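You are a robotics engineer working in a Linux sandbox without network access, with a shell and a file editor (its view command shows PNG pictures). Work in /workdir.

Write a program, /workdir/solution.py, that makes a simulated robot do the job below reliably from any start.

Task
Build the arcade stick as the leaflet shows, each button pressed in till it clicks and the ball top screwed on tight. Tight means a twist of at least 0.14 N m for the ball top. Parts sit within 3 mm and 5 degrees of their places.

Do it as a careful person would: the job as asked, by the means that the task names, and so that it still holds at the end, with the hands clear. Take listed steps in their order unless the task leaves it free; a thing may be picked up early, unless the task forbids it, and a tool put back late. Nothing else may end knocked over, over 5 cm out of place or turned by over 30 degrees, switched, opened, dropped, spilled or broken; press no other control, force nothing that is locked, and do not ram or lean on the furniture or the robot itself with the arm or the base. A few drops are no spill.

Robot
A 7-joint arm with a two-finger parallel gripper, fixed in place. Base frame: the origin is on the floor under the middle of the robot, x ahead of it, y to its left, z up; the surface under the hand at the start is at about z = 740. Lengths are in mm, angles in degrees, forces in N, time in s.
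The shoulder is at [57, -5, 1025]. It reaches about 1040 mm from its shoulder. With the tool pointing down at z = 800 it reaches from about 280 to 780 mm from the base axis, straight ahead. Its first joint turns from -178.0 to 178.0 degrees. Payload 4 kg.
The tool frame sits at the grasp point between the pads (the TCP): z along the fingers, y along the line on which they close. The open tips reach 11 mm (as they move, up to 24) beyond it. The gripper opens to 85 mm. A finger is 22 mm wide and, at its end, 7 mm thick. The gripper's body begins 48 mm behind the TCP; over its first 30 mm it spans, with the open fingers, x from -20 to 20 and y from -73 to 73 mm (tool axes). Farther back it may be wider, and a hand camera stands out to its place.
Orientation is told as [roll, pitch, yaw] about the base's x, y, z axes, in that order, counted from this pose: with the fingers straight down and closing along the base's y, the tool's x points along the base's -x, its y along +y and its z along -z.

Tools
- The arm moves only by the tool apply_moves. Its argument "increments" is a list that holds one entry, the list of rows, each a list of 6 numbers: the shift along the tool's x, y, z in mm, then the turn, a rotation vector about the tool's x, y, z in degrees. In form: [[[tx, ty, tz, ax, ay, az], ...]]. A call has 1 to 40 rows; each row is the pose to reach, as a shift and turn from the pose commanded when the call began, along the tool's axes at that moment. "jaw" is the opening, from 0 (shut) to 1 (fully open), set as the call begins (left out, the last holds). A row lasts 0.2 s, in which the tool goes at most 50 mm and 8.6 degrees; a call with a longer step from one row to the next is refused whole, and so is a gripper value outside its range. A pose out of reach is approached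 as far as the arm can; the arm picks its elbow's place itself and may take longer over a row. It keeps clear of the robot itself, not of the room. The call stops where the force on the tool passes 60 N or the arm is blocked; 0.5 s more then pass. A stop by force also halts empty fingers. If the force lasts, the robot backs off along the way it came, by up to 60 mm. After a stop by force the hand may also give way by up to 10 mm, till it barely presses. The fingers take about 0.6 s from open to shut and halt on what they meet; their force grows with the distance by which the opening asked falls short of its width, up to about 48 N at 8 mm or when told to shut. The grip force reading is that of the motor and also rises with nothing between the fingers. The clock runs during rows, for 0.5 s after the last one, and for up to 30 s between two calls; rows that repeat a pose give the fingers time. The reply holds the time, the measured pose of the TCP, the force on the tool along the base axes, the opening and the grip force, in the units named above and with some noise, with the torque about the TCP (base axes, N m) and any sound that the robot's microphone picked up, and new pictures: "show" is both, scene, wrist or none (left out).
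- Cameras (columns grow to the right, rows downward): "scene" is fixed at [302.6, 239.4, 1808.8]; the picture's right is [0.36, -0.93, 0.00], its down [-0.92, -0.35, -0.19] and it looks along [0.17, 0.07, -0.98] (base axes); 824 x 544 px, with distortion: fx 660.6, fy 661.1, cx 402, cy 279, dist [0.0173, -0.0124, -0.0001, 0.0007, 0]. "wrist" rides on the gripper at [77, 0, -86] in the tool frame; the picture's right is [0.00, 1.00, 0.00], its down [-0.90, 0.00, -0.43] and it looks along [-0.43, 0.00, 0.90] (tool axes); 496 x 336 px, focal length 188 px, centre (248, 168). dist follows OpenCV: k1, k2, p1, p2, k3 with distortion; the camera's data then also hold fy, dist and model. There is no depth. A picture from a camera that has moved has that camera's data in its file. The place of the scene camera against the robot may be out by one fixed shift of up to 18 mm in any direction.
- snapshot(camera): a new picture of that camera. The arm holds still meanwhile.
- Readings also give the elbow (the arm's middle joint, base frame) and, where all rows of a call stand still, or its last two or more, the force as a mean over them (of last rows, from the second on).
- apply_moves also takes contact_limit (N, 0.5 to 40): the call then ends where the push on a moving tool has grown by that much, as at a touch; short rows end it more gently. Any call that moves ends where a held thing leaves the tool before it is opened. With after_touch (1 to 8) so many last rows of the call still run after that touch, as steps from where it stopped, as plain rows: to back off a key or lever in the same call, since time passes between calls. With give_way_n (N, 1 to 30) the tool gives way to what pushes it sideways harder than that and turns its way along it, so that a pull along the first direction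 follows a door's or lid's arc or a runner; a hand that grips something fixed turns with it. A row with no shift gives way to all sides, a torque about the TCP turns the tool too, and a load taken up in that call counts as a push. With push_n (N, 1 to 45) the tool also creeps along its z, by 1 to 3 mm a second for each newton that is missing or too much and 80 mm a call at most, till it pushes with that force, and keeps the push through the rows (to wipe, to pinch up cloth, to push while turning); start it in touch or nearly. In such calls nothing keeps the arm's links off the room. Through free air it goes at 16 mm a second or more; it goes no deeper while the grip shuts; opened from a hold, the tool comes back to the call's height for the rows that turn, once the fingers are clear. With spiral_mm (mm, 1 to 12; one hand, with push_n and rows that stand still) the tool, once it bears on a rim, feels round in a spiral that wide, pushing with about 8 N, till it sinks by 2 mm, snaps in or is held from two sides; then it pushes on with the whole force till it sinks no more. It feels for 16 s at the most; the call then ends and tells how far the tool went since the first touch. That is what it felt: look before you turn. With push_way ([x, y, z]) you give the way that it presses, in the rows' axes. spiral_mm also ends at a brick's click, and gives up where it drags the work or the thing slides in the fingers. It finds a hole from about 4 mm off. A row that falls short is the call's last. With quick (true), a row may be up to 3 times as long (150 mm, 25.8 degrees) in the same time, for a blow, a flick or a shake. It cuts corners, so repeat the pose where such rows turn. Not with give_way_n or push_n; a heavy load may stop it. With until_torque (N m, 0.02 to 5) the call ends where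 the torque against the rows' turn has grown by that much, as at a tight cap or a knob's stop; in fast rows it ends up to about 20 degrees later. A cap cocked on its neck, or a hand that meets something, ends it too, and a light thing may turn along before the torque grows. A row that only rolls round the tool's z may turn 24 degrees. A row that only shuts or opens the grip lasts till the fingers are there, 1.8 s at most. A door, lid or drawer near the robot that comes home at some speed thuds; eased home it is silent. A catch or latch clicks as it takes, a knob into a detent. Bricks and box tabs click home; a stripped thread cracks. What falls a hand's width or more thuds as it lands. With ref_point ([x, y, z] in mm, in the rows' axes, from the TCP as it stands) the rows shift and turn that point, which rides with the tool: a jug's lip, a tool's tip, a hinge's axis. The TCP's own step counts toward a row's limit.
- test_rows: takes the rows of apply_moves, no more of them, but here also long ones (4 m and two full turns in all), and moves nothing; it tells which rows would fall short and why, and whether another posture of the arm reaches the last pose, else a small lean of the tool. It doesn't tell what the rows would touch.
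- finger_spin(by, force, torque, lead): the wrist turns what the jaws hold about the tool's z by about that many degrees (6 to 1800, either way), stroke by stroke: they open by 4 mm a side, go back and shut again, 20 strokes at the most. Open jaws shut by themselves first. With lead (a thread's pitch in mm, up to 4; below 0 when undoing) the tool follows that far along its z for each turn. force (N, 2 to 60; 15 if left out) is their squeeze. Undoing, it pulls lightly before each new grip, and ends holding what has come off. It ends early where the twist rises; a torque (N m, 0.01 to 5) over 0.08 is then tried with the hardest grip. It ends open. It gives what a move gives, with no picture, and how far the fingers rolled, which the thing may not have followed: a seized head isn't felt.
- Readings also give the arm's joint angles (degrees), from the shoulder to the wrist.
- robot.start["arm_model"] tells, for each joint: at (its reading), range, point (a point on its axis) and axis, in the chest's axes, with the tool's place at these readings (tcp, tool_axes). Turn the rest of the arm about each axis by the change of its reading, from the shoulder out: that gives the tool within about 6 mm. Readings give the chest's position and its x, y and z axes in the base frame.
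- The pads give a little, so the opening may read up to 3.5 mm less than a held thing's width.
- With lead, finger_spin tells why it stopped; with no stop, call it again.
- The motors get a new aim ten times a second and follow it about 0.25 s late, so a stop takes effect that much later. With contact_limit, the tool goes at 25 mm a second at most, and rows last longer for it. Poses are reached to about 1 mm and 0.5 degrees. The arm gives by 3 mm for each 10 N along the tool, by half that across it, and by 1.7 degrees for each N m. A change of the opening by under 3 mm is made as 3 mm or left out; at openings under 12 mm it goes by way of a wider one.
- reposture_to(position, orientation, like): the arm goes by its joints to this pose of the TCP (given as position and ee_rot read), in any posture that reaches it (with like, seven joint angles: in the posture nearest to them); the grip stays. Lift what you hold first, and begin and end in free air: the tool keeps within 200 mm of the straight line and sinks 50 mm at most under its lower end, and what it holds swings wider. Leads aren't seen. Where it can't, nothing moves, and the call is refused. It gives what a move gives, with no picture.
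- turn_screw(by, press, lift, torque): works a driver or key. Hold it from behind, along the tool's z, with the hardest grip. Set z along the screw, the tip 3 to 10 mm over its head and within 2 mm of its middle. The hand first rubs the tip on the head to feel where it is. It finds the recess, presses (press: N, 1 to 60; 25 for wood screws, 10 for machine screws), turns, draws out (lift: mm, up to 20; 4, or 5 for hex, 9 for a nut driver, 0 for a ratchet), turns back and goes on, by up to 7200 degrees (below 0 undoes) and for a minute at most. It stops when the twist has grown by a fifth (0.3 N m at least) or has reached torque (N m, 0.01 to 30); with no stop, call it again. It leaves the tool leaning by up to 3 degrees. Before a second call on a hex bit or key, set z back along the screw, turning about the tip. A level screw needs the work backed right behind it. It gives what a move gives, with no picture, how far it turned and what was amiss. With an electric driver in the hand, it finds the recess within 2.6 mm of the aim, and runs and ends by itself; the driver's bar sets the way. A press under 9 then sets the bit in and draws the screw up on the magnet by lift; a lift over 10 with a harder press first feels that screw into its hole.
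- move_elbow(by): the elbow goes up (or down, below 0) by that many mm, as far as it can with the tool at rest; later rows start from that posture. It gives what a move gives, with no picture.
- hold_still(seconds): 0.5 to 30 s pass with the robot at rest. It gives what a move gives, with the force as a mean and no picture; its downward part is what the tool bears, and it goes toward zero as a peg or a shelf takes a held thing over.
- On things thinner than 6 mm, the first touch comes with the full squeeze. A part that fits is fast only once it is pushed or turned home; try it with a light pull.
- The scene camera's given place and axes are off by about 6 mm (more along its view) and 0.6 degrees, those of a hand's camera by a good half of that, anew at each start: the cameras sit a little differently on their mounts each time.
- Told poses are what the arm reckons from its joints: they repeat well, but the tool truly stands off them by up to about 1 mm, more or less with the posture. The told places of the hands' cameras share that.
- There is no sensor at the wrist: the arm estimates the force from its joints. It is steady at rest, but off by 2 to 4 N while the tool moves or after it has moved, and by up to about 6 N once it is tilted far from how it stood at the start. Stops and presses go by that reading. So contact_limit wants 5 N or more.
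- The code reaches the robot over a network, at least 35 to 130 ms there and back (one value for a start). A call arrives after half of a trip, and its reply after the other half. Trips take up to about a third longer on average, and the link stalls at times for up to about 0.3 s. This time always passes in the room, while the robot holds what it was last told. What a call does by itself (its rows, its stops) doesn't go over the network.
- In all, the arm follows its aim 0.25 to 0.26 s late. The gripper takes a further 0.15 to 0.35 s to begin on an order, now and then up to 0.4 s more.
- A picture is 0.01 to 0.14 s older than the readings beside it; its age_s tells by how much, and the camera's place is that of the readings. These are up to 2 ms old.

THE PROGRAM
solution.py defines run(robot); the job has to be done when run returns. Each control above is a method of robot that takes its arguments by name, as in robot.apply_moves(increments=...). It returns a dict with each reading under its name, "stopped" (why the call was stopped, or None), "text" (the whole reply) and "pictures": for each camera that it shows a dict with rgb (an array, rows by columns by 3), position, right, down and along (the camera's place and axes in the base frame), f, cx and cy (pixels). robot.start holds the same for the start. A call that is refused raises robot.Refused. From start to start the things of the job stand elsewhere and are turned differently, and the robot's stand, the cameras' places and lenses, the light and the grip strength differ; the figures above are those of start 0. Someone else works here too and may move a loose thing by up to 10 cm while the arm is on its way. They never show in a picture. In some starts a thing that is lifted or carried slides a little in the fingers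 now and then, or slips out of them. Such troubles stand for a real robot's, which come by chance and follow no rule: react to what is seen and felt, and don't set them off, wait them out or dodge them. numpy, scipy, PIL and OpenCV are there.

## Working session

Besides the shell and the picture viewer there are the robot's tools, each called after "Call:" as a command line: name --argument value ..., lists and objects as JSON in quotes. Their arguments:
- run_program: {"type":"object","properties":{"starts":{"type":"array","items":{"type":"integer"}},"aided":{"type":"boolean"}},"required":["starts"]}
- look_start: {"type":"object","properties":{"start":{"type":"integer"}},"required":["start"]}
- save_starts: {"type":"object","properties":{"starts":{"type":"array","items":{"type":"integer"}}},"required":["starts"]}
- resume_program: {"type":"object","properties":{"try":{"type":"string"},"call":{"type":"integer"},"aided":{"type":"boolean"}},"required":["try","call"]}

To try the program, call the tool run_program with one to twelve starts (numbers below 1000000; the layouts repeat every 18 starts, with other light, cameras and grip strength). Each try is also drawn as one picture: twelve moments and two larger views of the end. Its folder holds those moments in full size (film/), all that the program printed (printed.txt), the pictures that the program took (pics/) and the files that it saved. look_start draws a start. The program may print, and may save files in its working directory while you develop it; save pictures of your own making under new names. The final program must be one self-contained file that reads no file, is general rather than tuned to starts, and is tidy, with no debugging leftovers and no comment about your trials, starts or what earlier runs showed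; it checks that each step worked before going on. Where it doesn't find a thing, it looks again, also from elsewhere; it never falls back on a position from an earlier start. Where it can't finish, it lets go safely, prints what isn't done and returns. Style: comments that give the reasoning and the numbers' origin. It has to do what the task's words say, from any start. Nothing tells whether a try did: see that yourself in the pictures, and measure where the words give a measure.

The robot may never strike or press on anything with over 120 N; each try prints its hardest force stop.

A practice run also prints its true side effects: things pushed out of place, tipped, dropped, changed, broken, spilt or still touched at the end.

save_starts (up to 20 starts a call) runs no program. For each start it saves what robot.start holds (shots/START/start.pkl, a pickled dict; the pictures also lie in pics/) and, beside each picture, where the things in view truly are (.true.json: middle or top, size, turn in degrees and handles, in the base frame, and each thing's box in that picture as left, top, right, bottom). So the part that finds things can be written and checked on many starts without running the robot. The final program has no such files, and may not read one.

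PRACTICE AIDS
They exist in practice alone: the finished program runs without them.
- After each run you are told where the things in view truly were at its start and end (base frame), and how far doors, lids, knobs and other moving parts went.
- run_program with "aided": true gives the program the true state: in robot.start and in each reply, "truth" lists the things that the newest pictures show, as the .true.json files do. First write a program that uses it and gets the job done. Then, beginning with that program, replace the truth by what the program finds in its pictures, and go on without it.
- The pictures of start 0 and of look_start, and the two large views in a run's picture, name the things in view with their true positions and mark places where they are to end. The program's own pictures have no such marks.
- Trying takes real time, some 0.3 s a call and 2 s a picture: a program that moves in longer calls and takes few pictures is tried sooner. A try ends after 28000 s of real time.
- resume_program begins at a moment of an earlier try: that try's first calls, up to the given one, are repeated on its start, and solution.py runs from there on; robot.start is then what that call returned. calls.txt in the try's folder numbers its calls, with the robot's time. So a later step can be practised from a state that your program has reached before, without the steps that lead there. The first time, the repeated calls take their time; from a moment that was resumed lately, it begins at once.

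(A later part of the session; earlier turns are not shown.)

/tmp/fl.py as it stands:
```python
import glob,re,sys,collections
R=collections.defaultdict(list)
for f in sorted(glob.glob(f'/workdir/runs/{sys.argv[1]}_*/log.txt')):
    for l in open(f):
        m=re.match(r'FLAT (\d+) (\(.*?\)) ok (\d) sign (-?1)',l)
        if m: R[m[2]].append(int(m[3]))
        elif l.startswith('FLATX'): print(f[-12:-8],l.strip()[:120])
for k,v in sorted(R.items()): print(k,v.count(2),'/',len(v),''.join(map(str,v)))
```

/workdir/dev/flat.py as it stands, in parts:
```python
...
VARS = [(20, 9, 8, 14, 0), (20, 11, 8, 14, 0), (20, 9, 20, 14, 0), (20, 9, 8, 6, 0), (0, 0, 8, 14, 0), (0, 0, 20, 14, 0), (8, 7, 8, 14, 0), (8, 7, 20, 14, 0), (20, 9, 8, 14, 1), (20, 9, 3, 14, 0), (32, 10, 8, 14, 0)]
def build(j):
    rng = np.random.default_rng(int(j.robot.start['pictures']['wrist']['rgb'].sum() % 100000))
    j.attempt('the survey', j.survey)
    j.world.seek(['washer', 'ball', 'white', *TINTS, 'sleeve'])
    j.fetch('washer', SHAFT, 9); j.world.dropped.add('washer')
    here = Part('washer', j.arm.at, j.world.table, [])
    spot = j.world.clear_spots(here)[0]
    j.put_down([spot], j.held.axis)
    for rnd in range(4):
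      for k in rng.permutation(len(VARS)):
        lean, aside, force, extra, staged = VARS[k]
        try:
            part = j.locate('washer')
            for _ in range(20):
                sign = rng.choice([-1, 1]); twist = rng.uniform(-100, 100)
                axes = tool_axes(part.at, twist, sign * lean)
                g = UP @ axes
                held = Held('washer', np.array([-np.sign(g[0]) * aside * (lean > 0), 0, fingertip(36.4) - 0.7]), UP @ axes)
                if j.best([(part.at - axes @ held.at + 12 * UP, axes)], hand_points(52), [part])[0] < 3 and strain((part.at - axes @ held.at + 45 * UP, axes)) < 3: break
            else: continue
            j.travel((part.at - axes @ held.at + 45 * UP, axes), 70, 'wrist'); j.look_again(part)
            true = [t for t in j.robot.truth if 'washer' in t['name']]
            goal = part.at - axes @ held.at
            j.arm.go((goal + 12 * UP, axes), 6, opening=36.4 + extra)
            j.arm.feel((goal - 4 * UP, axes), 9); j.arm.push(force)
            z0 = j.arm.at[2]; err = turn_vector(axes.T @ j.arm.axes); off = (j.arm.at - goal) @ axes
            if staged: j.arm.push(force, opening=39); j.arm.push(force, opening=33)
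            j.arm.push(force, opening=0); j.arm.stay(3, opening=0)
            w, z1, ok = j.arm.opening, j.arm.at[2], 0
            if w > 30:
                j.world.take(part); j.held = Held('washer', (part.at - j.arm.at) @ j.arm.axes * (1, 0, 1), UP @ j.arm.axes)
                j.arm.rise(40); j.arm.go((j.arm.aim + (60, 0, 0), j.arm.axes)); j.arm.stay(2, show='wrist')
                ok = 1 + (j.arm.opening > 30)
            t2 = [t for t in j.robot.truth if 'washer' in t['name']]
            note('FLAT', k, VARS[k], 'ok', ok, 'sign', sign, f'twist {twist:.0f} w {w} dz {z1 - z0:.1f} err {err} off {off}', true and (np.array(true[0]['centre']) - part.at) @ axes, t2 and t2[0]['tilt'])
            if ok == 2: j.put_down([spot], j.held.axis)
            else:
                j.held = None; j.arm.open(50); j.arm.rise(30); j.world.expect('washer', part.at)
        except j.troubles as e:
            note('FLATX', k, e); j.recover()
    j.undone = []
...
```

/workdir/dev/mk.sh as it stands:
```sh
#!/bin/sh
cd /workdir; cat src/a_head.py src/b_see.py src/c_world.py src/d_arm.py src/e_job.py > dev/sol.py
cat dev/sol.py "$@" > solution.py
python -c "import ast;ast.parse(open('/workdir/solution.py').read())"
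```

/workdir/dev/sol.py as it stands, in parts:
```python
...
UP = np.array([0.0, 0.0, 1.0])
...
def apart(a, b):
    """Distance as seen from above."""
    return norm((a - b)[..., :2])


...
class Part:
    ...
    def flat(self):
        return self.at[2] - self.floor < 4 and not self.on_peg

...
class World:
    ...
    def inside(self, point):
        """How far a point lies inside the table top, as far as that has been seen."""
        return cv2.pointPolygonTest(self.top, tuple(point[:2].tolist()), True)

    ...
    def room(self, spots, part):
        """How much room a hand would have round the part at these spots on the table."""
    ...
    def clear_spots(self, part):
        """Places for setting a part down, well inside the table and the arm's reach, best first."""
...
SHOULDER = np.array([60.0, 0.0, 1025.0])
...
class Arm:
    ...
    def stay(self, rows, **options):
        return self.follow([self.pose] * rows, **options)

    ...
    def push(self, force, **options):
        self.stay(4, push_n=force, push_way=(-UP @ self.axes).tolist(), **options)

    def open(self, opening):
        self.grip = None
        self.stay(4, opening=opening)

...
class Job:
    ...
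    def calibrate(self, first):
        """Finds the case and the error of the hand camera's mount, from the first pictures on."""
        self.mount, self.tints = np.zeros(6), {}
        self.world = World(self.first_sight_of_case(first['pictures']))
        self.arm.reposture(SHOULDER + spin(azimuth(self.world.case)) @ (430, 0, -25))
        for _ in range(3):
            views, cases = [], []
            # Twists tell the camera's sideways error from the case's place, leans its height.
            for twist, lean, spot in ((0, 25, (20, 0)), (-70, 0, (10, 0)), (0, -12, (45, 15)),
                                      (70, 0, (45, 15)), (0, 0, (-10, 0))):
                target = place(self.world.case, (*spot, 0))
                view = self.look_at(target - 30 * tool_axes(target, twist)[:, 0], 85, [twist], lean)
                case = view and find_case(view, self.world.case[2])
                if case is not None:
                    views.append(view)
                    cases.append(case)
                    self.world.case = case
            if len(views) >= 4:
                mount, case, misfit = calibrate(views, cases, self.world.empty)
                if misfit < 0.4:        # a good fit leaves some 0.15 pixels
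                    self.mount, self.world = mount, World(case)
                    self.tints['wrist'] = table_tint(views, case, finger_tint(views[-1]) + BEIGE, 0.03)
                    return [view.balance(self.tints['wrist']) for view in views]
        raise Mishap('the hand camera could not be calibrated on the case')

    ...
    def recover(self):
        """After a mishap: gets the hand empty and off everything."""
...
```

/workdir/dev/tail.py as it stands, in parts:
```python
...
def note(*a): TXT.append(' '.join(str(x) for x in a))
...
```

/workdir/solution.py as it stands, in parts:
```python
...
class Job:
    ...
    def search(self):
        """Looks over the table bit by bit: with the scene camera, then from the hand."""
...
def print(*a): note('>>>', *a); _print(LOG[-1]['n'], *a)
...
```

View /tmp/m.png

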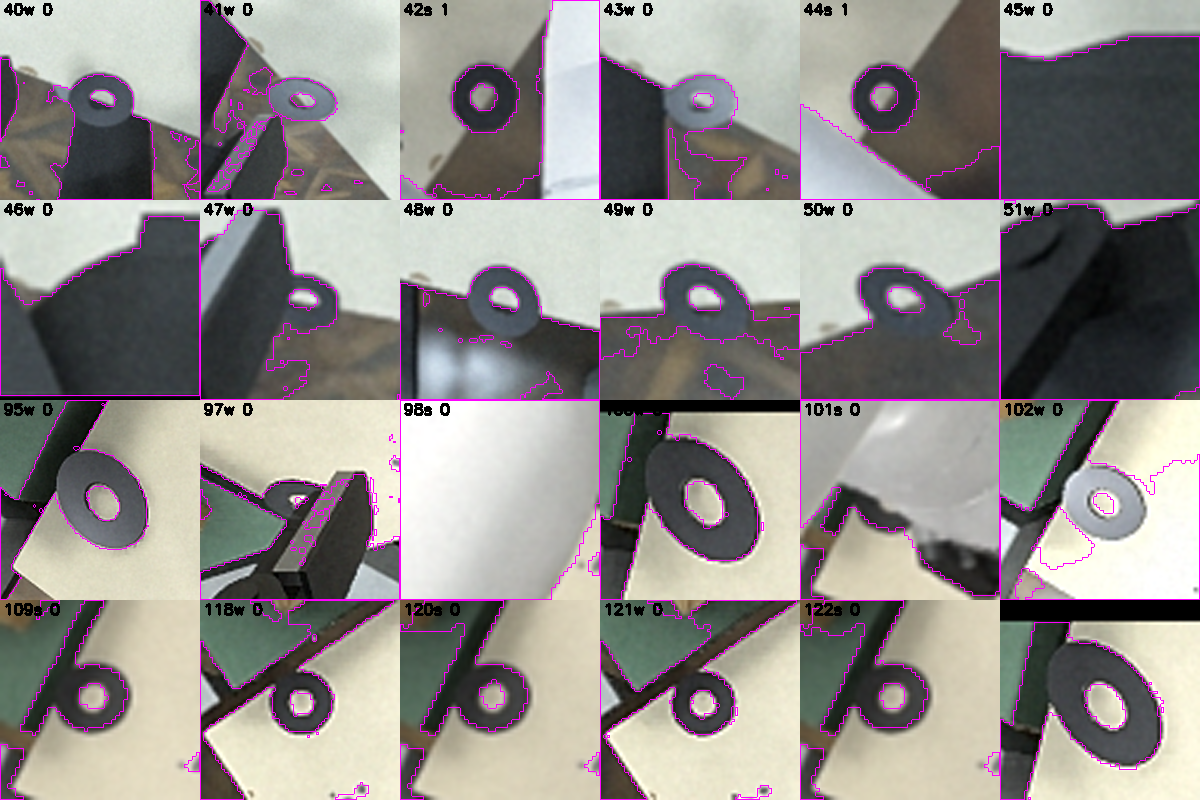

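```bash
cd /workdir && python - <<'E'
s=open('dev/flat.py').read()
import re
s=re.sub(r'VARS = .*', "VARS = [(l, a, f, 8, to, m) for l, a in ((0, 0), (8, 7), (20, 10)) for f, to, m in ((8, 36, 'push'), (8, 34, 'push'), (10, 35, 'plain'), (10, 0, 'plain'))]", s)
s=s.replace('lean, aside, force, extra, staged =','lean, aside, force, extra, to, mode =')
s=s.replace("""            if staged: j.arm.push(force, opening=39); j.arm.push(force, opening=33)
            j.arm.push(force, opening=0); j.arm.stay(3, opening=0)
""","""            if mode == 'push': j.arm.push(force, opening=to)
            j.arm.stay(5, opening=to); gf = j.arm.reply['grasp_force']; fz = j.arm.reply['wrist_force'][2]
""")
s=s.replace("ok = 1 + (j.arm.opening > 30)","ok = 1 + any('washer' in t['name'] and t['centre'][2] > 760 for t in j.robot.truth)")
s=s.replace("f'twist {twist:.0f} w {w} dz {z1 - z0:.1f} err {err} off {off}'","f'twist {twist:.0f} w {w} gf {gf} fz {fz} dz {z1 - z0:.1f} w2 {j.arm.opening}'")
s=s.replace("spot = j.world.clear_spots(here)[0]","cells = j.world.CELLS.reshape(-1, 3) + j.world.table * UP; cells = cells[abs(apart(cells, SHOULDER) - 580) < 90]\n    spot = cells[np.argmax(np.minimum(1.7 * j.world.room(cells, here), [j.world.inside(c) for c in cells]))]")
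s=s.replace("note('FLATX', k, e); j.recover()","note('FLATX', VARS[k], e); j.held = None; j.arm.grip = None\n            with suppress(Mishap): j.arm.open(50)\n            j.recover()\n            if 'to be seen' in str(e): return")
s=s.replace("range(4):\n      for k","range(3):\n      for k")
open('dev/flat.py','w').write(s)
E
sh dev/mk.sh dev/tail.py dev/flat.py; cat dev/flat.py | head -12
```

```text
# experiment: ways of picking the washer off the bare table
VARS = [(l, a, f, 8, to, m) for l, a in ((0, 0), (8, 7), (20, 10)) for f, to, m in ((8, 36, 'push'), (8, 34, 'push'), (10, 35, 'plain'), (10, 0, 'plain'))]
def build(j):
    rng = np.random.default_rng(int(j.robot.start['pictures']['wrist']['rgb'].sum() % 100000))
    j.attempt('the survey', j.survey)
    j.world.seek(['washer', 'ball', 'white', *TINTS, 'sleeve'])
    j.fetch('washer', SHAFT, 9); j.world.dropped.add('washer')
    here = Part('washer', j.arm.at, j.world.table, [])
    cells = j.world.CELLS.reshape(-1, 3) + j.world.table * UP; cells = cells[abs(apart(cells, SHOULDER) - 580) < 90]
    spot = cells[np.argmax(np.minimum(1.7 * j.world.room(cells, here), [j.world.inside(c) for c in cells]))]
    j.put_down([spot], j.held.axis)
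```

Call:
run_program --starts '[254,255,256,257]' --aided true

```text
start 254: the program ran to its end; ended at 788 s after 435 calls; force stops 1, the hardest at 60 N; side effects: none; picture: runs/053_start254/film.png
truly, at the start (base frame, mm): arcade stick case middle [396.0, 424.0, 784.0], turned -45.0 degrees; shaft sleeve middle [336.0, 680.0, 753.0], turned 63.0 degrees; dust washer middle [224.0, 656.0, 762.0], turned -57.0 degrees; red button middle [590.0, 181.0, 752.0], turned 6.0 degrees; yellow button middle [717.0, 305.0, 752.0], turned -6.0 degrees; green button middle [627.0, 389.0, 752.0], turned 152.0 degrees; blue button middle [499.0, 530.0, 752.0], turned -158.0 degrees; green button middle [520.0, 202.0, 752.0], turned -92.0 degrees; blue button middle [735.0, 234.0, 752.0], turned 69.0 degrees; red button middle [601.0, 321.0, 752.0], turned 8.0 degrees; yellow button middle [494.0, 101.0, 752.0], turned -139.0 degrees; white button middle [342.0, 273.0, 752.0], turned -165.0 degrees; white button middle [291.0, 322.0, 752.0], turned 108.0 degrees; white button middle [66.0, 543.0, 752.0], turned 172.0 degrees; ball top middle [119.0, 730.0, 757.0], turned -35.0 degrees; peg block middle [224.0, 656.0, 752.0], turned -57.0 degrees
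truly, at the end (base frame, mm): arcade stick case middle [396.0, 424.0, 784.0], turned -45.0 degrees; shaft sleeve middle [336.0, 680.0, 753.0], turned 63.0 degrees; dust washer middle [157.0, 575.0, 741.0], turned -175.0 degrees; red button middle [590.0, 181.0, 752.0], turned 6.0 degrees; yellow button middle [717.0, 305.0, 752.0], turned -6.0 degrees; green button middle [627.0, 389.0, 752.0], turned 152.0 degrees; blue button middle [499.0, 530.0, 752.0], turned -158.0 degrees; green button middle [520.0, 202.0, 752.0], turned -92.0 degrees; blue button middle [735.0, 234.0, 752.0], turned 69.0 degrees; red button middle [601.0, 321.0, 752.0], turned 8.0 degrees; yellow button middle [494.0, 101.0, 752.0], turned -139.0 degrees; white button middle [342.0, 273.0, 752.0], turned -165.0 degrees; white button middle [291.0, 322.0, 752.0], turned 108.0 degrees; white button middle [66.0, 543.0, 752.0], turned 172.0 degrees; ball top middle [119.0, 730.0, 757.0], turned -35.0 degrees; peg block middle [224.0, 656.0, 752.0], turned -57.0 degrees
435 The arcade stick is built.

start 255: the program ran to its end; ended at 700 s after 328 calls; force stops 2, the hardest at 60 N; side effects: none; picture: runs/053_start255/film.png
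truly, at the start (base frame, mm): arcade stick case middle [499.0, 373.0, 784.0], turned 128.0 degrees; shaft sleeve middle [238.0, 693.0, 753.0], turned 21.0 degrees; dust washer middle [312.0, 601.0, 762.0], turned -40.0 degrees; red button middle [615.0, 207.0, 752.0], turned -107.0 degrees; yellow button middle [687.0, 182.0, 752.0], turned -124.0 degrees; green button middle [594.0, 111.0, 752.0], turned -73.0 degrees; blue button middle [644.0, 70.0, 752.0], turned -3.0 degrees; green button middle [429.0, 201.0, 752.0], turned 112.0 degrees; blue button middle [773.0, 152.0, 752.0], turned 6.0 degrees; red button middle [580.0, 2.0, 752.0], turned -77.0 degrees; yellow button middle [665.0, 253.0, 752.0], turned 88.0 degrees; white button middle [190.0, 604.0, 752.0], turned 37.0 degrees; white button middle [336.0, 277.0, 752.0], turned -34.0 degrees; white button middle [194.0, 529.0, 752.0], turned 58.0 degrees; ball top middle [255.0, 385.0, 757.0], turned -38.0 degrees; peg block middle [312.0, 601.0, 752.0], turned -40.0 degrees
truly, at the end (base frame, mm): arcade stick case middle [499.0, 373.0, 784.0], turned 128.0 degrees; shaft sleeve middle [238.0, 693.0, 753.0], turned 21.0 degrees; dust washer middle [746.0, 36.0, 758.0], turned 156.0 degrees; red button middle [615.0, 207.0, 752.0], turned -107.0 degrees; yellow button middle [687.0, 182.0, 752.0], turned -124.0 degrees; green button middle [594.0, 111.0, 752.0], turned -73.0 degrees; blue button middle [644.0, 70.0, 752.0], turned -3.0 degrees; green button middle [429.0, 201.0, 752.0], turned 112.0 degrees; blue button middle [773.0, 152.0, 752.0], turned 6.0 degrees; red button middle [580.0, 2.0, 752.0], turned -77.0 degrees; yellow button middle [665.0, 253.0, 752.0], turned 88.0 degrees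; white button middle [190.0, 604.0, 752.0], turned 37.0 degrees; white button middle [336.0, 277.0, 752.0], turned -34.0 degrees; white button middle [194.0, 529.0, 752.0], turned 58.0 degrees; ball top middle [255.0, 385.0, 757.0], turned -38.0 degrees; leaflet middle [743.0, 471.0, 873.0], turned -44.0 degrees
328 Not done: the buttons, the sleeve, the washer, the ball top.

start 256: the program ran to its end; ended at 813 s after 462 calls; force stops 3, the hardest at 60 N; side effects: none; picture: runs/053_start256/film.png
truly, at the start (base frame, mm): arcade stick case middle [502.0, 389.0, 784.0], turned -45.0 degrees; shaft sleeve middle [140.0, 570.0, 753.0], turned 105.0 degrees; dust washer middle [318.0, 615.0, 762.0], turned -45.0 degrees; red button middle [598.0, 187.0, 752.0], turned -36.0 degrees; yellow button middle [668.0, 237.0, 752.0], turned -28.0 degrees; green button middle [819.0, 186.0, 752.0], turned 74.0 degrees; blue button middle [358.0, 328.0, 752.0], turned -163.0 degrees; green button middle [796.0, 125.0, 752.0], turned -147.0 degrees; blue button middle [601.0, 77.0, 752.0], turned 134.0 degrees; red button middle [753.0, 33.0, 752.0], turned -127.0 degrees; yellow button middle [680.0, 136.0, 752.0], turned 8.0 degrees; white button middle [638.0, 483.0, 752.0], turned 45.0 degrees; white button middle [442.0, 624.0, 752.0], turned -81.0 degrees; white button middle [198.0, 593.0, 752.0], turned -144.0 degrees; ball top middle [314.0, 535.0, 757.0], turned -48.0 degrees
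truly, at the end (base frame, mm): arcade stick case middle [502.0, 389.0, 784.0], turned -45.0 degrees; shaft sleeve middle [140.0, 570.0, 753.0], turned 105.0 degrees; dust washer middle [234.0, 508.0, 741.0], turned -140.0 degrees; red button middle [598.0, 187.0, 752.0], turned -36.0 degrees; yellow button middle [668.0, 237.0, 752.0], turned -28.0 degrees; green button middle [819.0, 186.0, 752.0], turned 74.0 degrees; blue button middle [358.0, 328.0, 752.0], turned -163.0 degrees; green button middle [796.0, 125.0, 752.0], turned -147.0 degrees; blue button middle [601.0, 77.0, 752.0], turned 134.0 degrees; red button middle [753.0, 33.0, 752.0], turned -127.0 degrees; yellow button middle [680.0, 136.0, 752.0], turned 8.0 degrees; white button middle [638.0, 483.0, 752.0], turned 45.0 degrees; white button middle [442.0, 624.0, 752.0], turned -81.0 degrees; white button middle [198.0, 593.0, 752.0], turned -144.0 degrees; ball top middle [314.0, 535.0, 757.0], turned -48.0 degrees; leaflet middle [711.0, 623.0, 873.0], turned -42.0 degrees
462 The arcade stick is built.

start 257: the program ran to its end; ended at 834 s after 455 calls; force stops 2, the hardest at 60 N; side effects: none; picture: runs/053_start257/film.png
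truly, at the start (base frame, mm): arcade stick case middle [409.0, 369.0, 784.0], turned 139.0 degrees; shaft sleeve middle [296.0, 701.0, 753.0], turned 143.0 degrees; dust washer middle [283.0, 651.0, 762.0], turned -45.0 degrees; red button middle [669.0, 199.0, 752.0], turned 134.0 degrees; yellow button middle [616.0, 411.0, 752.0], turned -91.0 degrees; green button middle [538.0, 516.0, 752.0], turned 60.0 degrees; blue button middle [790.0, 363.0, 752.0], turned 160.0 degrees; green button middle [857.0, 192.0, 752.0], turned -80.0 degrees; blue button middle [592.0, 238.0, 752.0], turned 66.0 degrees; red button middle [555.0, 185.0, 752.0], turned 116.0 degrees; yellow button middle [615.0, 158.0, 752.0], turned 153.0 degrees; white button middle [268.0, 826.0, 752.0], turned 126.0 degrees; white button middle [156.0, 640.0, 752.0], turned -60.0 degrees; white button middle [197.0, 583.0, 752.0], turned 166.0 degrees; ball top middle [291.0, 556.0, 757.0], turned -46.0 degrees; peg block middle [283.0, 651.0, 752.0], turned -45.0 degrees
truly, at the end (base frame, mm): arcade stick case middle [409.0, 369.0, 784.0], turned 139.0 degrees; shaft sleeve middle [296.0, 701.0, 753.0], turned 143.0 degrees; dust washer middle [805.0, 77.0, 741.0], turned -128.0 degrees; red button middle [669.0, 199.0, 752.0], turned 134.0 degrees; yellow button middle [616.0, 411.0, 752.0], turned -91.0 degrees; green button middle [538.0, 516.0, 752.0], turned 60.0 degrees; blue button middle [790.0, 363.0, 752.0], turned 160.0 degrees; green button middle [857.0, 192.0, 752.0], turned -80.0 degrees; blue button middle [592.0, 238.0, 752.0], turned 66.0 degrees; red button middle [555.0, 185.0, 752.0], turned 116.0 degrees; yellow button middle [615.0, 158.0, 752.0], turned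 153.0 degrees; white button middle [268.0, 826.0, 752.0], turned 126.0 degrees; white button middle [156.0, 640.0, 752.0], turned -60.0 degrees; white button middle [197.0, 583.0, 752.0], turned 166.0 degrees; ball top middle [291.0, 556.0, 757.0], turned -46.0 degrees; peg block middle [283.0, 651.0, 752.0], turned -45.0 degrees
455 The arcade stick is built.
```

```bash
cd /workdir && python /tmp/fl.py 053; grep -h "^FLAT " runs/053_start25[45]/log.txt | sort -k2,2n | cut -c1-130
```

```text
t254 FLATX (0, 0, 8, 8, 34, 'push') the arm was stopped: stopped in row 2: the held thing left the tool; the commanded pose i
t254 FLATX (20, 10, 8, 8, 36, 'push') the arm was stopped: stopped in row 2: the held thing left the tool; the commanded pose
t254 FLATX (8, 7, 10, 8, 35, 'plain') the arm was stopped: stopped in row 5: the held thing left the tool; the commanded pose
t254 FLATX (20, 10, 10, 8, 0, 'plain') the arm was stopped: stopped in row 3: the force on the tool passed its limit at 60 N 
t254 FLATX (8, 7, 10, 8, 0, 'plain') the arm was stopped: stopped in row 1: the held thing left the tool; the commanded pose 
t254 FLATX (20, 10, 10, 8, 35, 'plain') the arm was stopped: stopped in row 3: the held thing left the tool; the commanded po
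t254 FLATX (8, 7, 10, 8, 35, 'plain') the arm was stopped: stopped in row 5: the held thing left the tool; the commanded pose
t254 FLATX (8, 7, 10, 8, 35, 'plain') the arm was stopped: stopped in row 3: the held thing left the tool; the commanded pose
t254 FLATX (20, 10, 8, 8, 34, 'push') the arm was stopped: stopped in row 2: the held thing left the tool; the commanded pose
t254 FLATX (0, 0, 10, 8, 0, 'plain') the arm was stopped: stopped in row 1: the held thing left the tool; the commanded pose 
t254 FLATX (20, 10, 10, 8, 0, 'plain') the arm was stopped: stopped in row 1: the held thing left the tool; the commanded pos
t254 FLATX (20, 10, 10, 8, 35, 'plain') the arm was stopped: stopped in row 2: the held thing left the tool; the commanded po
t255 FLATX (20, 10, 10, 8, 35, 'plain') the arm was stopped: stopped in row 5: the held thing left the tool; the commanded po
t255 FLATX (8, 7, 8, 8, 34, 'push') the arm was stopped: stopped in row 2: the held thing left the tool; the commanded pose i
t255 FLATX (8, 7, 8, 8, 34, 'push') the arm was stopped: stopped in row 2: the held thing left the tool; the commanded pose i
t255 FLATX (8, 7, 10, 8, 35, 'plain') the arm was stopped: stopped in row 5: the held thing left the tool; the commanded pose
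t255 FLATX (0, 0, 10, 8, 0, 'plain') no washer part is to be seen
t256 FLATX (8, 7, 8, 8, 36, 'push') the arm was stopped: stopped in row 2: the held thing left the tool; the commanded pose i
t256 FLATX (0, 0, 10, 8, 0, 'plain') the arm was stopped: stopped in row 1: the held thing left the tool; the commanded pose 
t256 FLATX (8, 7, 10, 8, 35, 'plain') the arm was stopped: stopped in row 3: the held thing left the tool; the commanded pose
t256 FLATX (0, 0, 8, 8, 36, 'push') the arm was stopped: stopped in row 5: the held thing left the tool; the commanded pose i
t256 FLATX (8, 7, 10, 8, 35, 'plain') the arm was stopped: stopped in row 2: the held thing left the tool; the commanded pose
t256 FLATX (20, 10, 8, 8, 34, 'push') the arm was stopped: stopped in row 2: the held thing left the tool; the commanded pose
t256 FLATX (0, 0, 10, 8, 35, 'plain') the arm was stopped: stopped in row 2: the held thing left the tool; the commanded pose
t256 FLATX (20, 10, 10, 8, 0, 'plain') the arm was stopped: stopped in row 2: the held thing left the tool; the commanded pos
t256 FLATX (20, 10, 10, 8, 35, 'plain') the arm was stopped: stopped in row 2: the held thing left the tool; the commanded po
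t257 FLATX (20, 10, 10, 8, 0, 'plain') the arm was stopped: stopped in row 1: the force on the tool passed its limit at 60 N 
t257 FLATX (20, 10, 10, 8, 35, 'plain') the arm was stopped: stopped in row 5: the held thing left the tool; the commanded po
t257 FLATX (8, 7, 10, 8, 0, 'plain') the arm was stopped: stopped in row 1: the held thing left the tool; the commanded pose 
t257 FLATX (20, 10, 10, 8, 35, 'plain') the arm was stopped: stopped in row 5: the held thing left the tool; the commanded po
t257 FLATX (0, 0, 10, 8, 0, 'plain') the arm was stopped: stopped in row 1: the held thing left the tool; the commanded pose 
t257 FLATX (8, 7, 8, 8, 34, 'push') the arm was stopped: stopped in row 2: the held thing left the tool; the commanded pose i
t257 FLATX (20, 10, 10, 8, 0, 'plain') the arm was stopped: stopped in row 1: the held thing left the tool; the commanded pos
(0, 0, 10, 8, 0, 'plain') 0 / 7 0000000
(0, 0, 10, 8, 35, 'plain') 0 / 9 111111111
(0, 0, 8, 8, 34, 'push') 0 / 10 1111111111
(0, 0, 8, 8, 36, 'push') 1 / 11 11111121111
(20, 10, 10, 8, 0, 'plain') 5 / 6 220222
(20, 10, 10, 8, 35, 'plain') 4 / 5 21222
(20, 10, 8, 8, 34, 'push') 4 / 8 21221211
(20, 10, 8, 8, 36, 'push') 8 / 9 222221222
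(8, 7, 10, 8, 0, 'plain') 3 / 8 00200022
(8, 7, 10, 8, 35, 'plain') 4 / 5 22221
(8, 7, 8, 8, 34, 'push') 5 / 8 21121222
(8, 7, 8, 8, 36, 'push') 5 / 9 121212122
FLAT 0 (0, 0, 8, 8, 36, 'push') ok 1 sign -1 twist 37 w 35.3 gf 0.9 fz 8.3 dz 2.5 w2 35.3 [ 0.7  0.6 -0.5] 0
FLAT 0 (0, 0, 8, 8, 36, 'push') ok 1 sign -1 twist 52 w 34.9 gf 1.9 fz 8.3 dz 3.0 w2 34.4 [ 0.7  0.1 -0.5] 0
FLAT 0 (0, 0, 8, 8, 36, 'push') ok 1 sign -1 twist 99 w 36.4 gf 2.0 fz 8.3 dz 2.7 w2 36.0 [ 0.4  1.2 -0.5] 0
FLAT 0 (0, 0, 8, 8, 36, 'push') ok 1 sign 1 twist 19 w 34.3 gf 0.1 fz 1.8 dz 3.0 w2 34.3 [ 0.4  0.1 -0.5] 0
FLAT 0 (0, 0, 8, 8, 36, 'push') ok 1 sign 1 twist 62 w 36.8 gf 1.2 fz 8.0 dz 2.4 w2 36.3 [ 0.2  0.4 -0.5] 0
FLAT 1 (0, 0, 8, 8, 34, 'push') ok 1 sign -1 twist -53 w 34.7 gf 0.4 fz 3.8 dz 3.0 w2 34.7 [-0.1  0.  -0.5] 0
FLAT 1 (0, 0, 8, 8, 34, 'push') ok 1 sign -1 twist -8 w 34.9 gf 3.3 fz 7.3 dz 2.7 w2 34.0 [ 0.4 -0.8 -0.5] 0
FLAT 1 (0, 0, 8, 8, 34, 'push') ok 1 sign 1 twist -73 w 34.0 gf 0.1 fz -1.7 dz 4.1 w2 34.0 [-0.1 -1.  -0.5] 0
FLAT 1 (0, 0, 8, 8, 34, 'push') ok 1 sign 1 twist 46 w 34.0 gf 0.7 fz 8.7 dz 3.3 w2 33.7 [ 0.1 -0.3 -0.5] 0
FLAT 2 (0, 0, 10, 8, 35, 'plain') ok 1 sign -1 twist -61 w 35.9 gf 4.3 fz 12.5 dz 1.6 w2 35.3 [ 0.1 -1.  -0.5] 0
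FLAT 2 (0, 0, 10, 8, 35, 'plain') ok 1 sign -1 twist 30 w 32.0 gf 1.7 fz 13.9 dz 3.3 w2 34.7 [ 0.5 -0.1 -0.5] 0
FLAT 2 (0, 0, 10, 8, 35, 'plain') ok 1 sign 1 twist -30 w 34.9 gf 1.0 fz 11.9 dz 2.9 w2 34.4 [-0.  -0.8 -0.5] 0
FLAT 2 (0, 0, 10, 8, 35, 'plain') ok 1 sign 1 twist -38 w 36.0 gf 3.5 fz 11.1 dz 1.4 w2 34.7 [ 0.6  0.6 -0.5] 0
FLAT 2 (0, 0, 10, 8, 35, 'plain') ok 1 sign 1 twist -63 w 34.4 gf 2.1 fz 11.3 dz 3.1 w2 33.6 [ 0.8 -0.6 -0.5] 0
FLAT 3 (0, 0, 10, 8, 0, 'plain') ok 0 sign -1 twist -78 w 0.0 gf 29.2 fz 15.2 dz 3.9 w2 0.0 [ 1.  -0.8 -0.5] 0
FLAT 3 (0, 0, 10, 8, 0, 'plain') ok 0 sign 1 twist -30 w 0.0 gf 44.7 fz 13.6 dz 4.1 w2 0.0 [ 0.2  0.  -0.5] 0
FLAT 3 (0, 0, 10, 8, 0, 'plain') ok 0 sign 1 twist 56 w 0.0 gf 44.8 fz 16.8 dz 4.1 w2 0.0 [ 0.1  0.4 -0.5] 0
FLAT 4 (8, 7, 8, 8, 36, 'push') ok 1 sign 1 twist -94 w 36.3 gf 0.2 fz 8.0 dz 1.0 w2 36.3 [ 0.  -0.6 -0.4] 0
FLAT 4 (8, 7, 8, 8, 36, 'push') ok 1 sign 1 twist 20 w 35.3 gf 2.3 fz 8.0 dz 2.4 w2 37.2 [ 0.9 -0.4 -0.3] 0
FLAT 4 (8, 7, 8, 8, 36, 'push') ok 2 sign -1 twist 37 w 36.3 gf 5.0 fz 8.8 dz 1.1 w2 36.3 [ 0.8 -0.2 -0.6] 0
FLAT 4 (8, 7, 8, 8, 36, 'push') ok 2 sign -1 twist 47 w 36.4 gf 5.8 fz 8.8 dz 1.3 w2 36.4 [-0.6 -0.4 -0.4] 0
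FLAT 5 (8, 7, 8, 8, 34, 'push') ok 1 sign 1 twist -2 w 34.9 gf 1.2 fz 6.4 dz 2.5 w2 34.4 [ 0.5 -0.9 -0.4] 0
FLAT 5 (8, 7, 8, 8, 34, 'push') ok 1 sign 1 twist 45 w 34.0 gf 0.1 fz 1.6 dz 3.9 w2 34.0 [ 0.9 -0.3 -0.3] 0
FLAT 5 (8, 7, 8, 8, 34, 'push') ok 2 sign 1 twist -38 w 35.9 gf 16.3 fz 7.4 dz 1.0 w2 35.9 [ 0.7 -0.3 -0.4] 0
FLAT 6 (8, 7, 10, 8, 35, 'plain') ok 2 sign 1 twist -31 w 36.0 gf 1.7 fz 11.0 dz 1.0 w2 36.0 [-0.2  0.4 -0.5] 0
FLAT 7 (8, 7, 10, 8, 0, 'plain') ok 0 sign -1 twist -30 w 0.0 gf 44.3 fz 15.1 dz 3.5 w2 0.0 [ 0.4 -0.3 -0.5] 0
FLAT 7 (8, 7, 10, 8, 0, 'plain') ok 0 sign -1 twist -59 w 0.0 gf 44.3 fz 16.6 dz 3.4 w2 0.0 [ 0.2 -0.8 -0.5] 0
FLAT 7 (8, 7, 10, 8, 0, 'plain') ok 2 sign -1 twist 71 w 36.0 gf 36.7 fz 10.1 dz 1.4 w2 36.0 [-0.1 -0.4 -0.5] 0
FLAT 8 (20, 10, 8, 8, 36, 'push') ok 2 sign -1 twist -10 w 36.3 gf 5.2 fz 8.7 dz 0.9 w2 36.3 [-0.1 -0.3 -0.5] 0
FLAT 8 (20, 10, 8, 8, 36, 'push') ok 2 sign -1 twist -86 w 36.4 gf 4.4 fz 7.8 dz 1.0 w2 36.4 [ 0.6 -1.  -0.7] 0
FLAT 8 (20, 10, 8, 8, 36, 'push') ok 2 sign 1 twist 70 w 36.3 gf 1.0 fz 7.9 dz 1.2 w2 36.3 [ 0.7  0.7 -0.2] 0
FLAT 9 (20, 10, 8, 8, 34, 'push') ok 1 sign -1 twist -92 w 34.0 gf 0.1 fz -0.5 dz 3.3 w2 34.0 [-0.5 -1.2 -0.3] 0
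FLAT 9 (20, 10, 8, 8, 34, 'push') ok 2 sign -1 twist -68 w 35.9 gf 15.6 fz 7.8 dz 1.0 w2 35.9 [-0.1 -0.2 -0.4] 0
FLAT 9 (20, 10, 8, 8, 34, 'push') ok 2 sign 1 twist 25 w 36.0 gf 18.5 fz 6.8 dz 1.3 w2 36.0 [ 0.5 -0.2 -0.3] 0
FLAT 10 (20, 10, 10, 8, 35, 'plain') ok 1 sign -1 twist 78 w 35.4 gf 1.4 fz 11.4 dz 1.3 w2 34.7 [-0.6  0.3 -0.3] 0
FLAT 10 (20, 10, 10, 8, 35, 'plain') ok 2 sign 1 twist -68 w 35.9 gf 5.4 fz 14.3 dz 1.0 w2 35.9 [ 0.4 -0.3 -0.3] 0
FLAT 11 (20, 10, 10, 8, 0, 'plain') ok 0 sign 1 twist 43 w 0.0 gf 29.6 fz 13.3 dz 3.4 w2 0.0 [ 0.4 -0.6 -0.3] 0
FLAT 11 (20, 10, 10, 8, 0, 'plain') ok 2 sign 1 twist 67 w 36.0 gf 33.7 fz 11.9 dz 1.2 w2 36.0 [-0.  -0.3 -0.5] 0
FLAT 11 (20, 10, 10, 8, 0, 'plain') ok 2 sign 1 twist 71 w 35.9 gf 54.8 fz 11.9 dz 1.3 w2 35.9 [ 0.5  0.4 -0.3] 0
```

```bash
cd /workdir && python - <<'E'
import glob,re,collections,os
n=0; C=collections.Counter(); W=[]
for d in sorted(glob.glob('runs/0*_start*')):
    try: src=open(d+'/solution.py').read(); P=open(d+'/printed.txt').read()
    except: continue
    if 'INJECT' in src or 'Job.build' in src or 'class Job' not in src or 'def mount_ball' not in src: continue
    if int(d[5:8])<20: continue
    n+=1
    for l in P.split('\n'):
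        m=re.search(r'(button \d+ \((\w+)\)|the sleeve|the washer|the ball top): (.*)',l)
        if m:
            k='button' if m[2] else m[1]
            if 'slipped' in m[3] or 'left the tool' in m[3]: C[k]+=1
            if k in('the washer','the sleeve'): W.append((d[5:],l[:100]))
print(n,C); [print(w) for w in W]
E
```

```text
109 Counter({'button': 14, 'the sleeve': 1})
('020_start111', '290 the washer: the washer does not lie flat round the shaft')
('020_start111', '318 the washer: no washer part is to be seen')
('020_start121', '247 the washer: the washer does not lie flat round the shaft')
('020_start121', '269 the washer: no washer part is to be seen')
('020_start46', '264 the washer: the washer does not lie flat round the shaft')
('043_start1047', '222 the sleeve: the part slipped out of the fingers')
```

```bash
cd /workdir && sh dev/mk.sh && awk 'length>105' solution.py; python -m pyflakes solution.py 2>&1 | head; grep -n -i "truth\|pickle\|open(\|sleep\|debug\|todo\|trial\|start [0-9]\|run [0-9]\|print(" solution.py; diff dev/clean_v4.py solution.py; sed -n 335,428p solution.py
```

```text
python3.13: No module named pyflakes
1141:    def open(self, opening):
1560:            self.arm.open(span + 14)
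1586:        self.arm.open(self.arm.opening + by)
1906:                print(f'{name}: {trouble}')
1951:        print(f'Stopped: {trouble}.')
1953:    print(f'Not done: {", ".join(job.undone)}.' if job.undone else 'The arcade stick is built.')
1170a1171,1175
>     def tip_drop(self, up):
>         """How far the lowest corner of the fingers lies under the gripping place, with this way up."""
>         tips = [(side, 0, fingertip(SHAPES[self.kind].width)) for side in (-HALF_FINGER, HALF_FINGER)]
>         return ((self.at - tips) * (1, 0, 1) @ up).max()
> 
1172,1173c1177,1179
<         """Hand poses in which the part touches the table at this spot."""
<         poses = self.poses(spot + SHAPES[self.kind].rest(swing(up, UP) @ self.axis) * UP, up)
---
>         """Hand poses in which the part, or the fingers round a flat one, touch the table at a spot."""
>         height = max(SHAPES[self.kind].rest(swing(up, UP) @ self.axis), self.tip_drop(up))
>         poses = self.poses(spot + height * UP, up)
1719,1724d1724
<     def tip_drop(self):
<         """How far the lowest corner of the fingers lies under the held part's gripping place."""
<         beyond = fingertip(self.arm.opening) - self.held.at[2]
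<         corners = np.array([(side - self.held.at[0], 0, beyond) for side in (-HALF_FINGER, HALF_FINGER)])
<         return -(corners @ self.held.axis).min()
< 
1774c1774
<             depth = max(SHAPES[kind].rest(UP) - self.tip_drop() - 4.5, 4.5)
---
>             depth = max(SHAPES[kind].rest(UP) - self.held.tip_drop(self.held.axis) - 4.5, 4.5)
1818c1818
<         depth = STUD_TOP - max(self.tip_drop() + 2.5 - rest, 1.5)
---
>         depth = STUD_TOP - max(self.held.tip_drop(self.held.axis) + 2.5 - rest, 1.5)
        points = view.on_plane(pixels, z)[:, :2]
        least, most = 4 * np.sqrt(abs(np.linalg.eigvalsh(np.cov(points.T))))
        if least > 14 and most < 42:
            spots.append(points.mean(0) @ [1, 1j])
    # As complex numbers, two spots taken for two holes give the turn by one division.
    spots, holes = np.array(spots), HOLES[:, :2] @ [1, 1j]
    best, gaps = 6.3, None      # most of the eleven holes have to agree
    far_apart = (3, 6), (7, 10), (0, 2), (4, 6), (8, 10), (0, 8), (2, 10)
    for p, q, (i, j) in product(spots, spots, far_apart):
        factor = (q - p) / (holes[j] - holes[i])
        if abs(abs(factor) - 1) < 0.07:
            gap = abs((p + factor * (holes - holes[i]))[:, None] - spots)
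            score = np.maximum(1 - (gap.min(1) / 6) ** 2, 0).sum()
            if score > best:
                best, gaps = score, gap
    if gaps is None:
        return None
    met = gaps.min(1) < 6
    holes, spots = holes[met], spots[gaps.argmin(1)[met]]
    factor = np.exp(1j * np.angle(np.vdot(holes - holes.mean(), spots - spots.mean())))
    middle = spots.mean() - factor * holes.mean()
    return np.array([middle.real, middle.imag, z, np.degrees(np.angle(factor))])


def panel_marks(empty):
    """Points on the edges of the empty holes and the print, with normals from dark to light."""
    points = [HOLES[i] + HOLE_RADII[i] * circle(24) for i in empty]
    normals = [circle(24) for _ in empty]
    corners = np.array([(29.0, -3.9, 0), (37.4, 0, 0), (29.0, 3.9, 0)])     # an arrow by the shaft
    sides = np.roll(corners, -1, 0) - corners
    for angle, share in product(range(0, 360, 45), (0.4, 0.6)):
        points.append((corners + share * sides) @ spin(angle).T + SHAFT - (0.3, 0.3, 0))
        normals.append(unit(np.cross(sides, UP)) @ spin(angle).T)
    points.append([(x, -74.3, 0) for x in range(-140, 141, 10)])            # the stripe's upper edge
    normals.append([(0, 1, 0)] * 29)
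    return np.concatenate(points), np.concatenate(normals)


def find_edges(view, points, normals, span):
    """Where the picture gets lighter along each normal: pixels, their normals, and which hold."""
    pixels = view.pixel(points)
    along = unit(view.pixel(points + 0.1 * np.cross(UP, normals)) - pixels)
    across = np.c_[along[:, 1], -along[:, 0]]
    across *= np.sign(((view.pixel(points + 0.1 * normals) - pixels) * across).sum(1))[:, None]
    steps = np.arange(-span, span + 0.1, 0.25)
    lines = (pixels[:, None] + steps[:, None] * across[:, None]).astype(np.float32)
    # Blue is the channel in which the orange stripe is as dark as the holes.
    profiles = cv2.remap(view.rgb[..., 2], lines, None, cv2.INTER_CUBIC, borderMode=cv2.BORDER_REPLICATE)
    slopes = 4 * ndimage.gaussian_filter1d(profiles, 2, axis=1, order=1, mode='nearest')
    peak = slopes[:, 1:-1].argmax(1) + 1
    before, top, after = (slopes[np.arange(len(peak)), peak + k] for k in (-1, 0, 1))
    between = 0.5 * (before - after) / np.minimum(before - 2 * top + after, -1e-6)
    edges = pixels + (steps[peak] + between / 4)[:, None] * across
    return edges, across, (top > 8) & (abs(between) < 0.6)


def over_fingers(view, pixels, holding):
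    """Which pixels of a picture neither the fingers, wide open if empty, nor a held part can cover."""
    between = abs(pixels[:, 0] - view.centre[0]) < (32 if holding else 48)
    return view.shows(pixels) & (pixels[:, 1] < view.finger_row + between * (-20 if holding else 80))


def calibrate(views, cases, empty):
    """A camera's mount, the case's frame and the misfit in pixels, from views of the empty holes."""
    points, normals = (marks[:24 * len(empty)] for marks in panel_marks(empty))
    guess = np.r_[np.zeros(6), cases[0], 0.0]       # the last number: how much blur widens a hole

    def misses(x):
        # The given error of the mount keeps what the views can't tell from drifting.
        found = [x[:3] / 6, x[3:6] / 0.6, [(x[8] - cases[0][2]) / 5]]
        for view, (pixels, across, good) in zip(views, edges):
            view.remount(x[:6])
            model = view.pixel(place(x[6:10], points + x[10] * normals))
            found.append(((model - pixels) * across).sum(1)[good])
        return np.concatenate(found)

    frames = cases
    for span in (4, 3, 2, 2):
        edges = []
        for view, frame in zip(views, frames):
            view.remount(guess[:6])
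            rims = place(frame, points)
            pixels, across, good = find_edges(view, rims, normals @ spin(frame[3]).T, span)
            edges.append((pixels, across, good & over_fingers(view, view.pixel(rims), False)))
        guess = least_squares(misses, guess, loss='soft_l1', f_scale=0.3).x
        frames = [guess[6:10]] * len(views)
    return guess[:6], guess[6:10], np.median(abs(misses(guess)))


def anchor(view, case, empty):
    """Moves a scene view so that it has the case at this frame, if it shows the case."""
    seen = find_case(view, case[2])
    if seen is None or apart(seen[:3], case[:3]) > 40:
        return
```

```bash
cd /workdir && python - <<'E'
import ast,re,collections
src=open('solution.py').read(); t=ast.parse(src)
names=collections.Counter(re.findall(r'[A-Za-z_]\w*',src))
for n in ast.walk(t):
    if isinstance(n,(ast.FunctionDef,ast.ClassDef)) and names[n.name]<2: print('unused',n.name)
    if isinstance(n,ast.Name) and isinstance(n.ctx,ast.Store) and names[n.id]<2: print('unused name',n.id)
    if isinstance(n,ast.alias) and names[n.asname or n.name]<2: print('unused import',n.name)
    if isinstance(n,ast.FunctionDef):
        used={x.id for x in ast.walk(n) if isinstance(x,ast.Name) and isinstance(x.ctx,ast.Load)}
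        for x in ast.walk(n):
            if isinstance(x,ast.Name) and isinstance(x.ctx,ast.Store) and x.id not in used and x.id!='_': print('unused local',n.name,x.id)
        for a in n.args.args:
            if a.arg not in used and a.arg!='self': print('unused arg',n.name,a.arg)
E
```

```text
unused run
```

```bash
cd /workdir && cp solution.py dev/clean_v5.py && md5sum solution.py
```

```text
806270845c8fc757f781619efa02afea  solution.py
```

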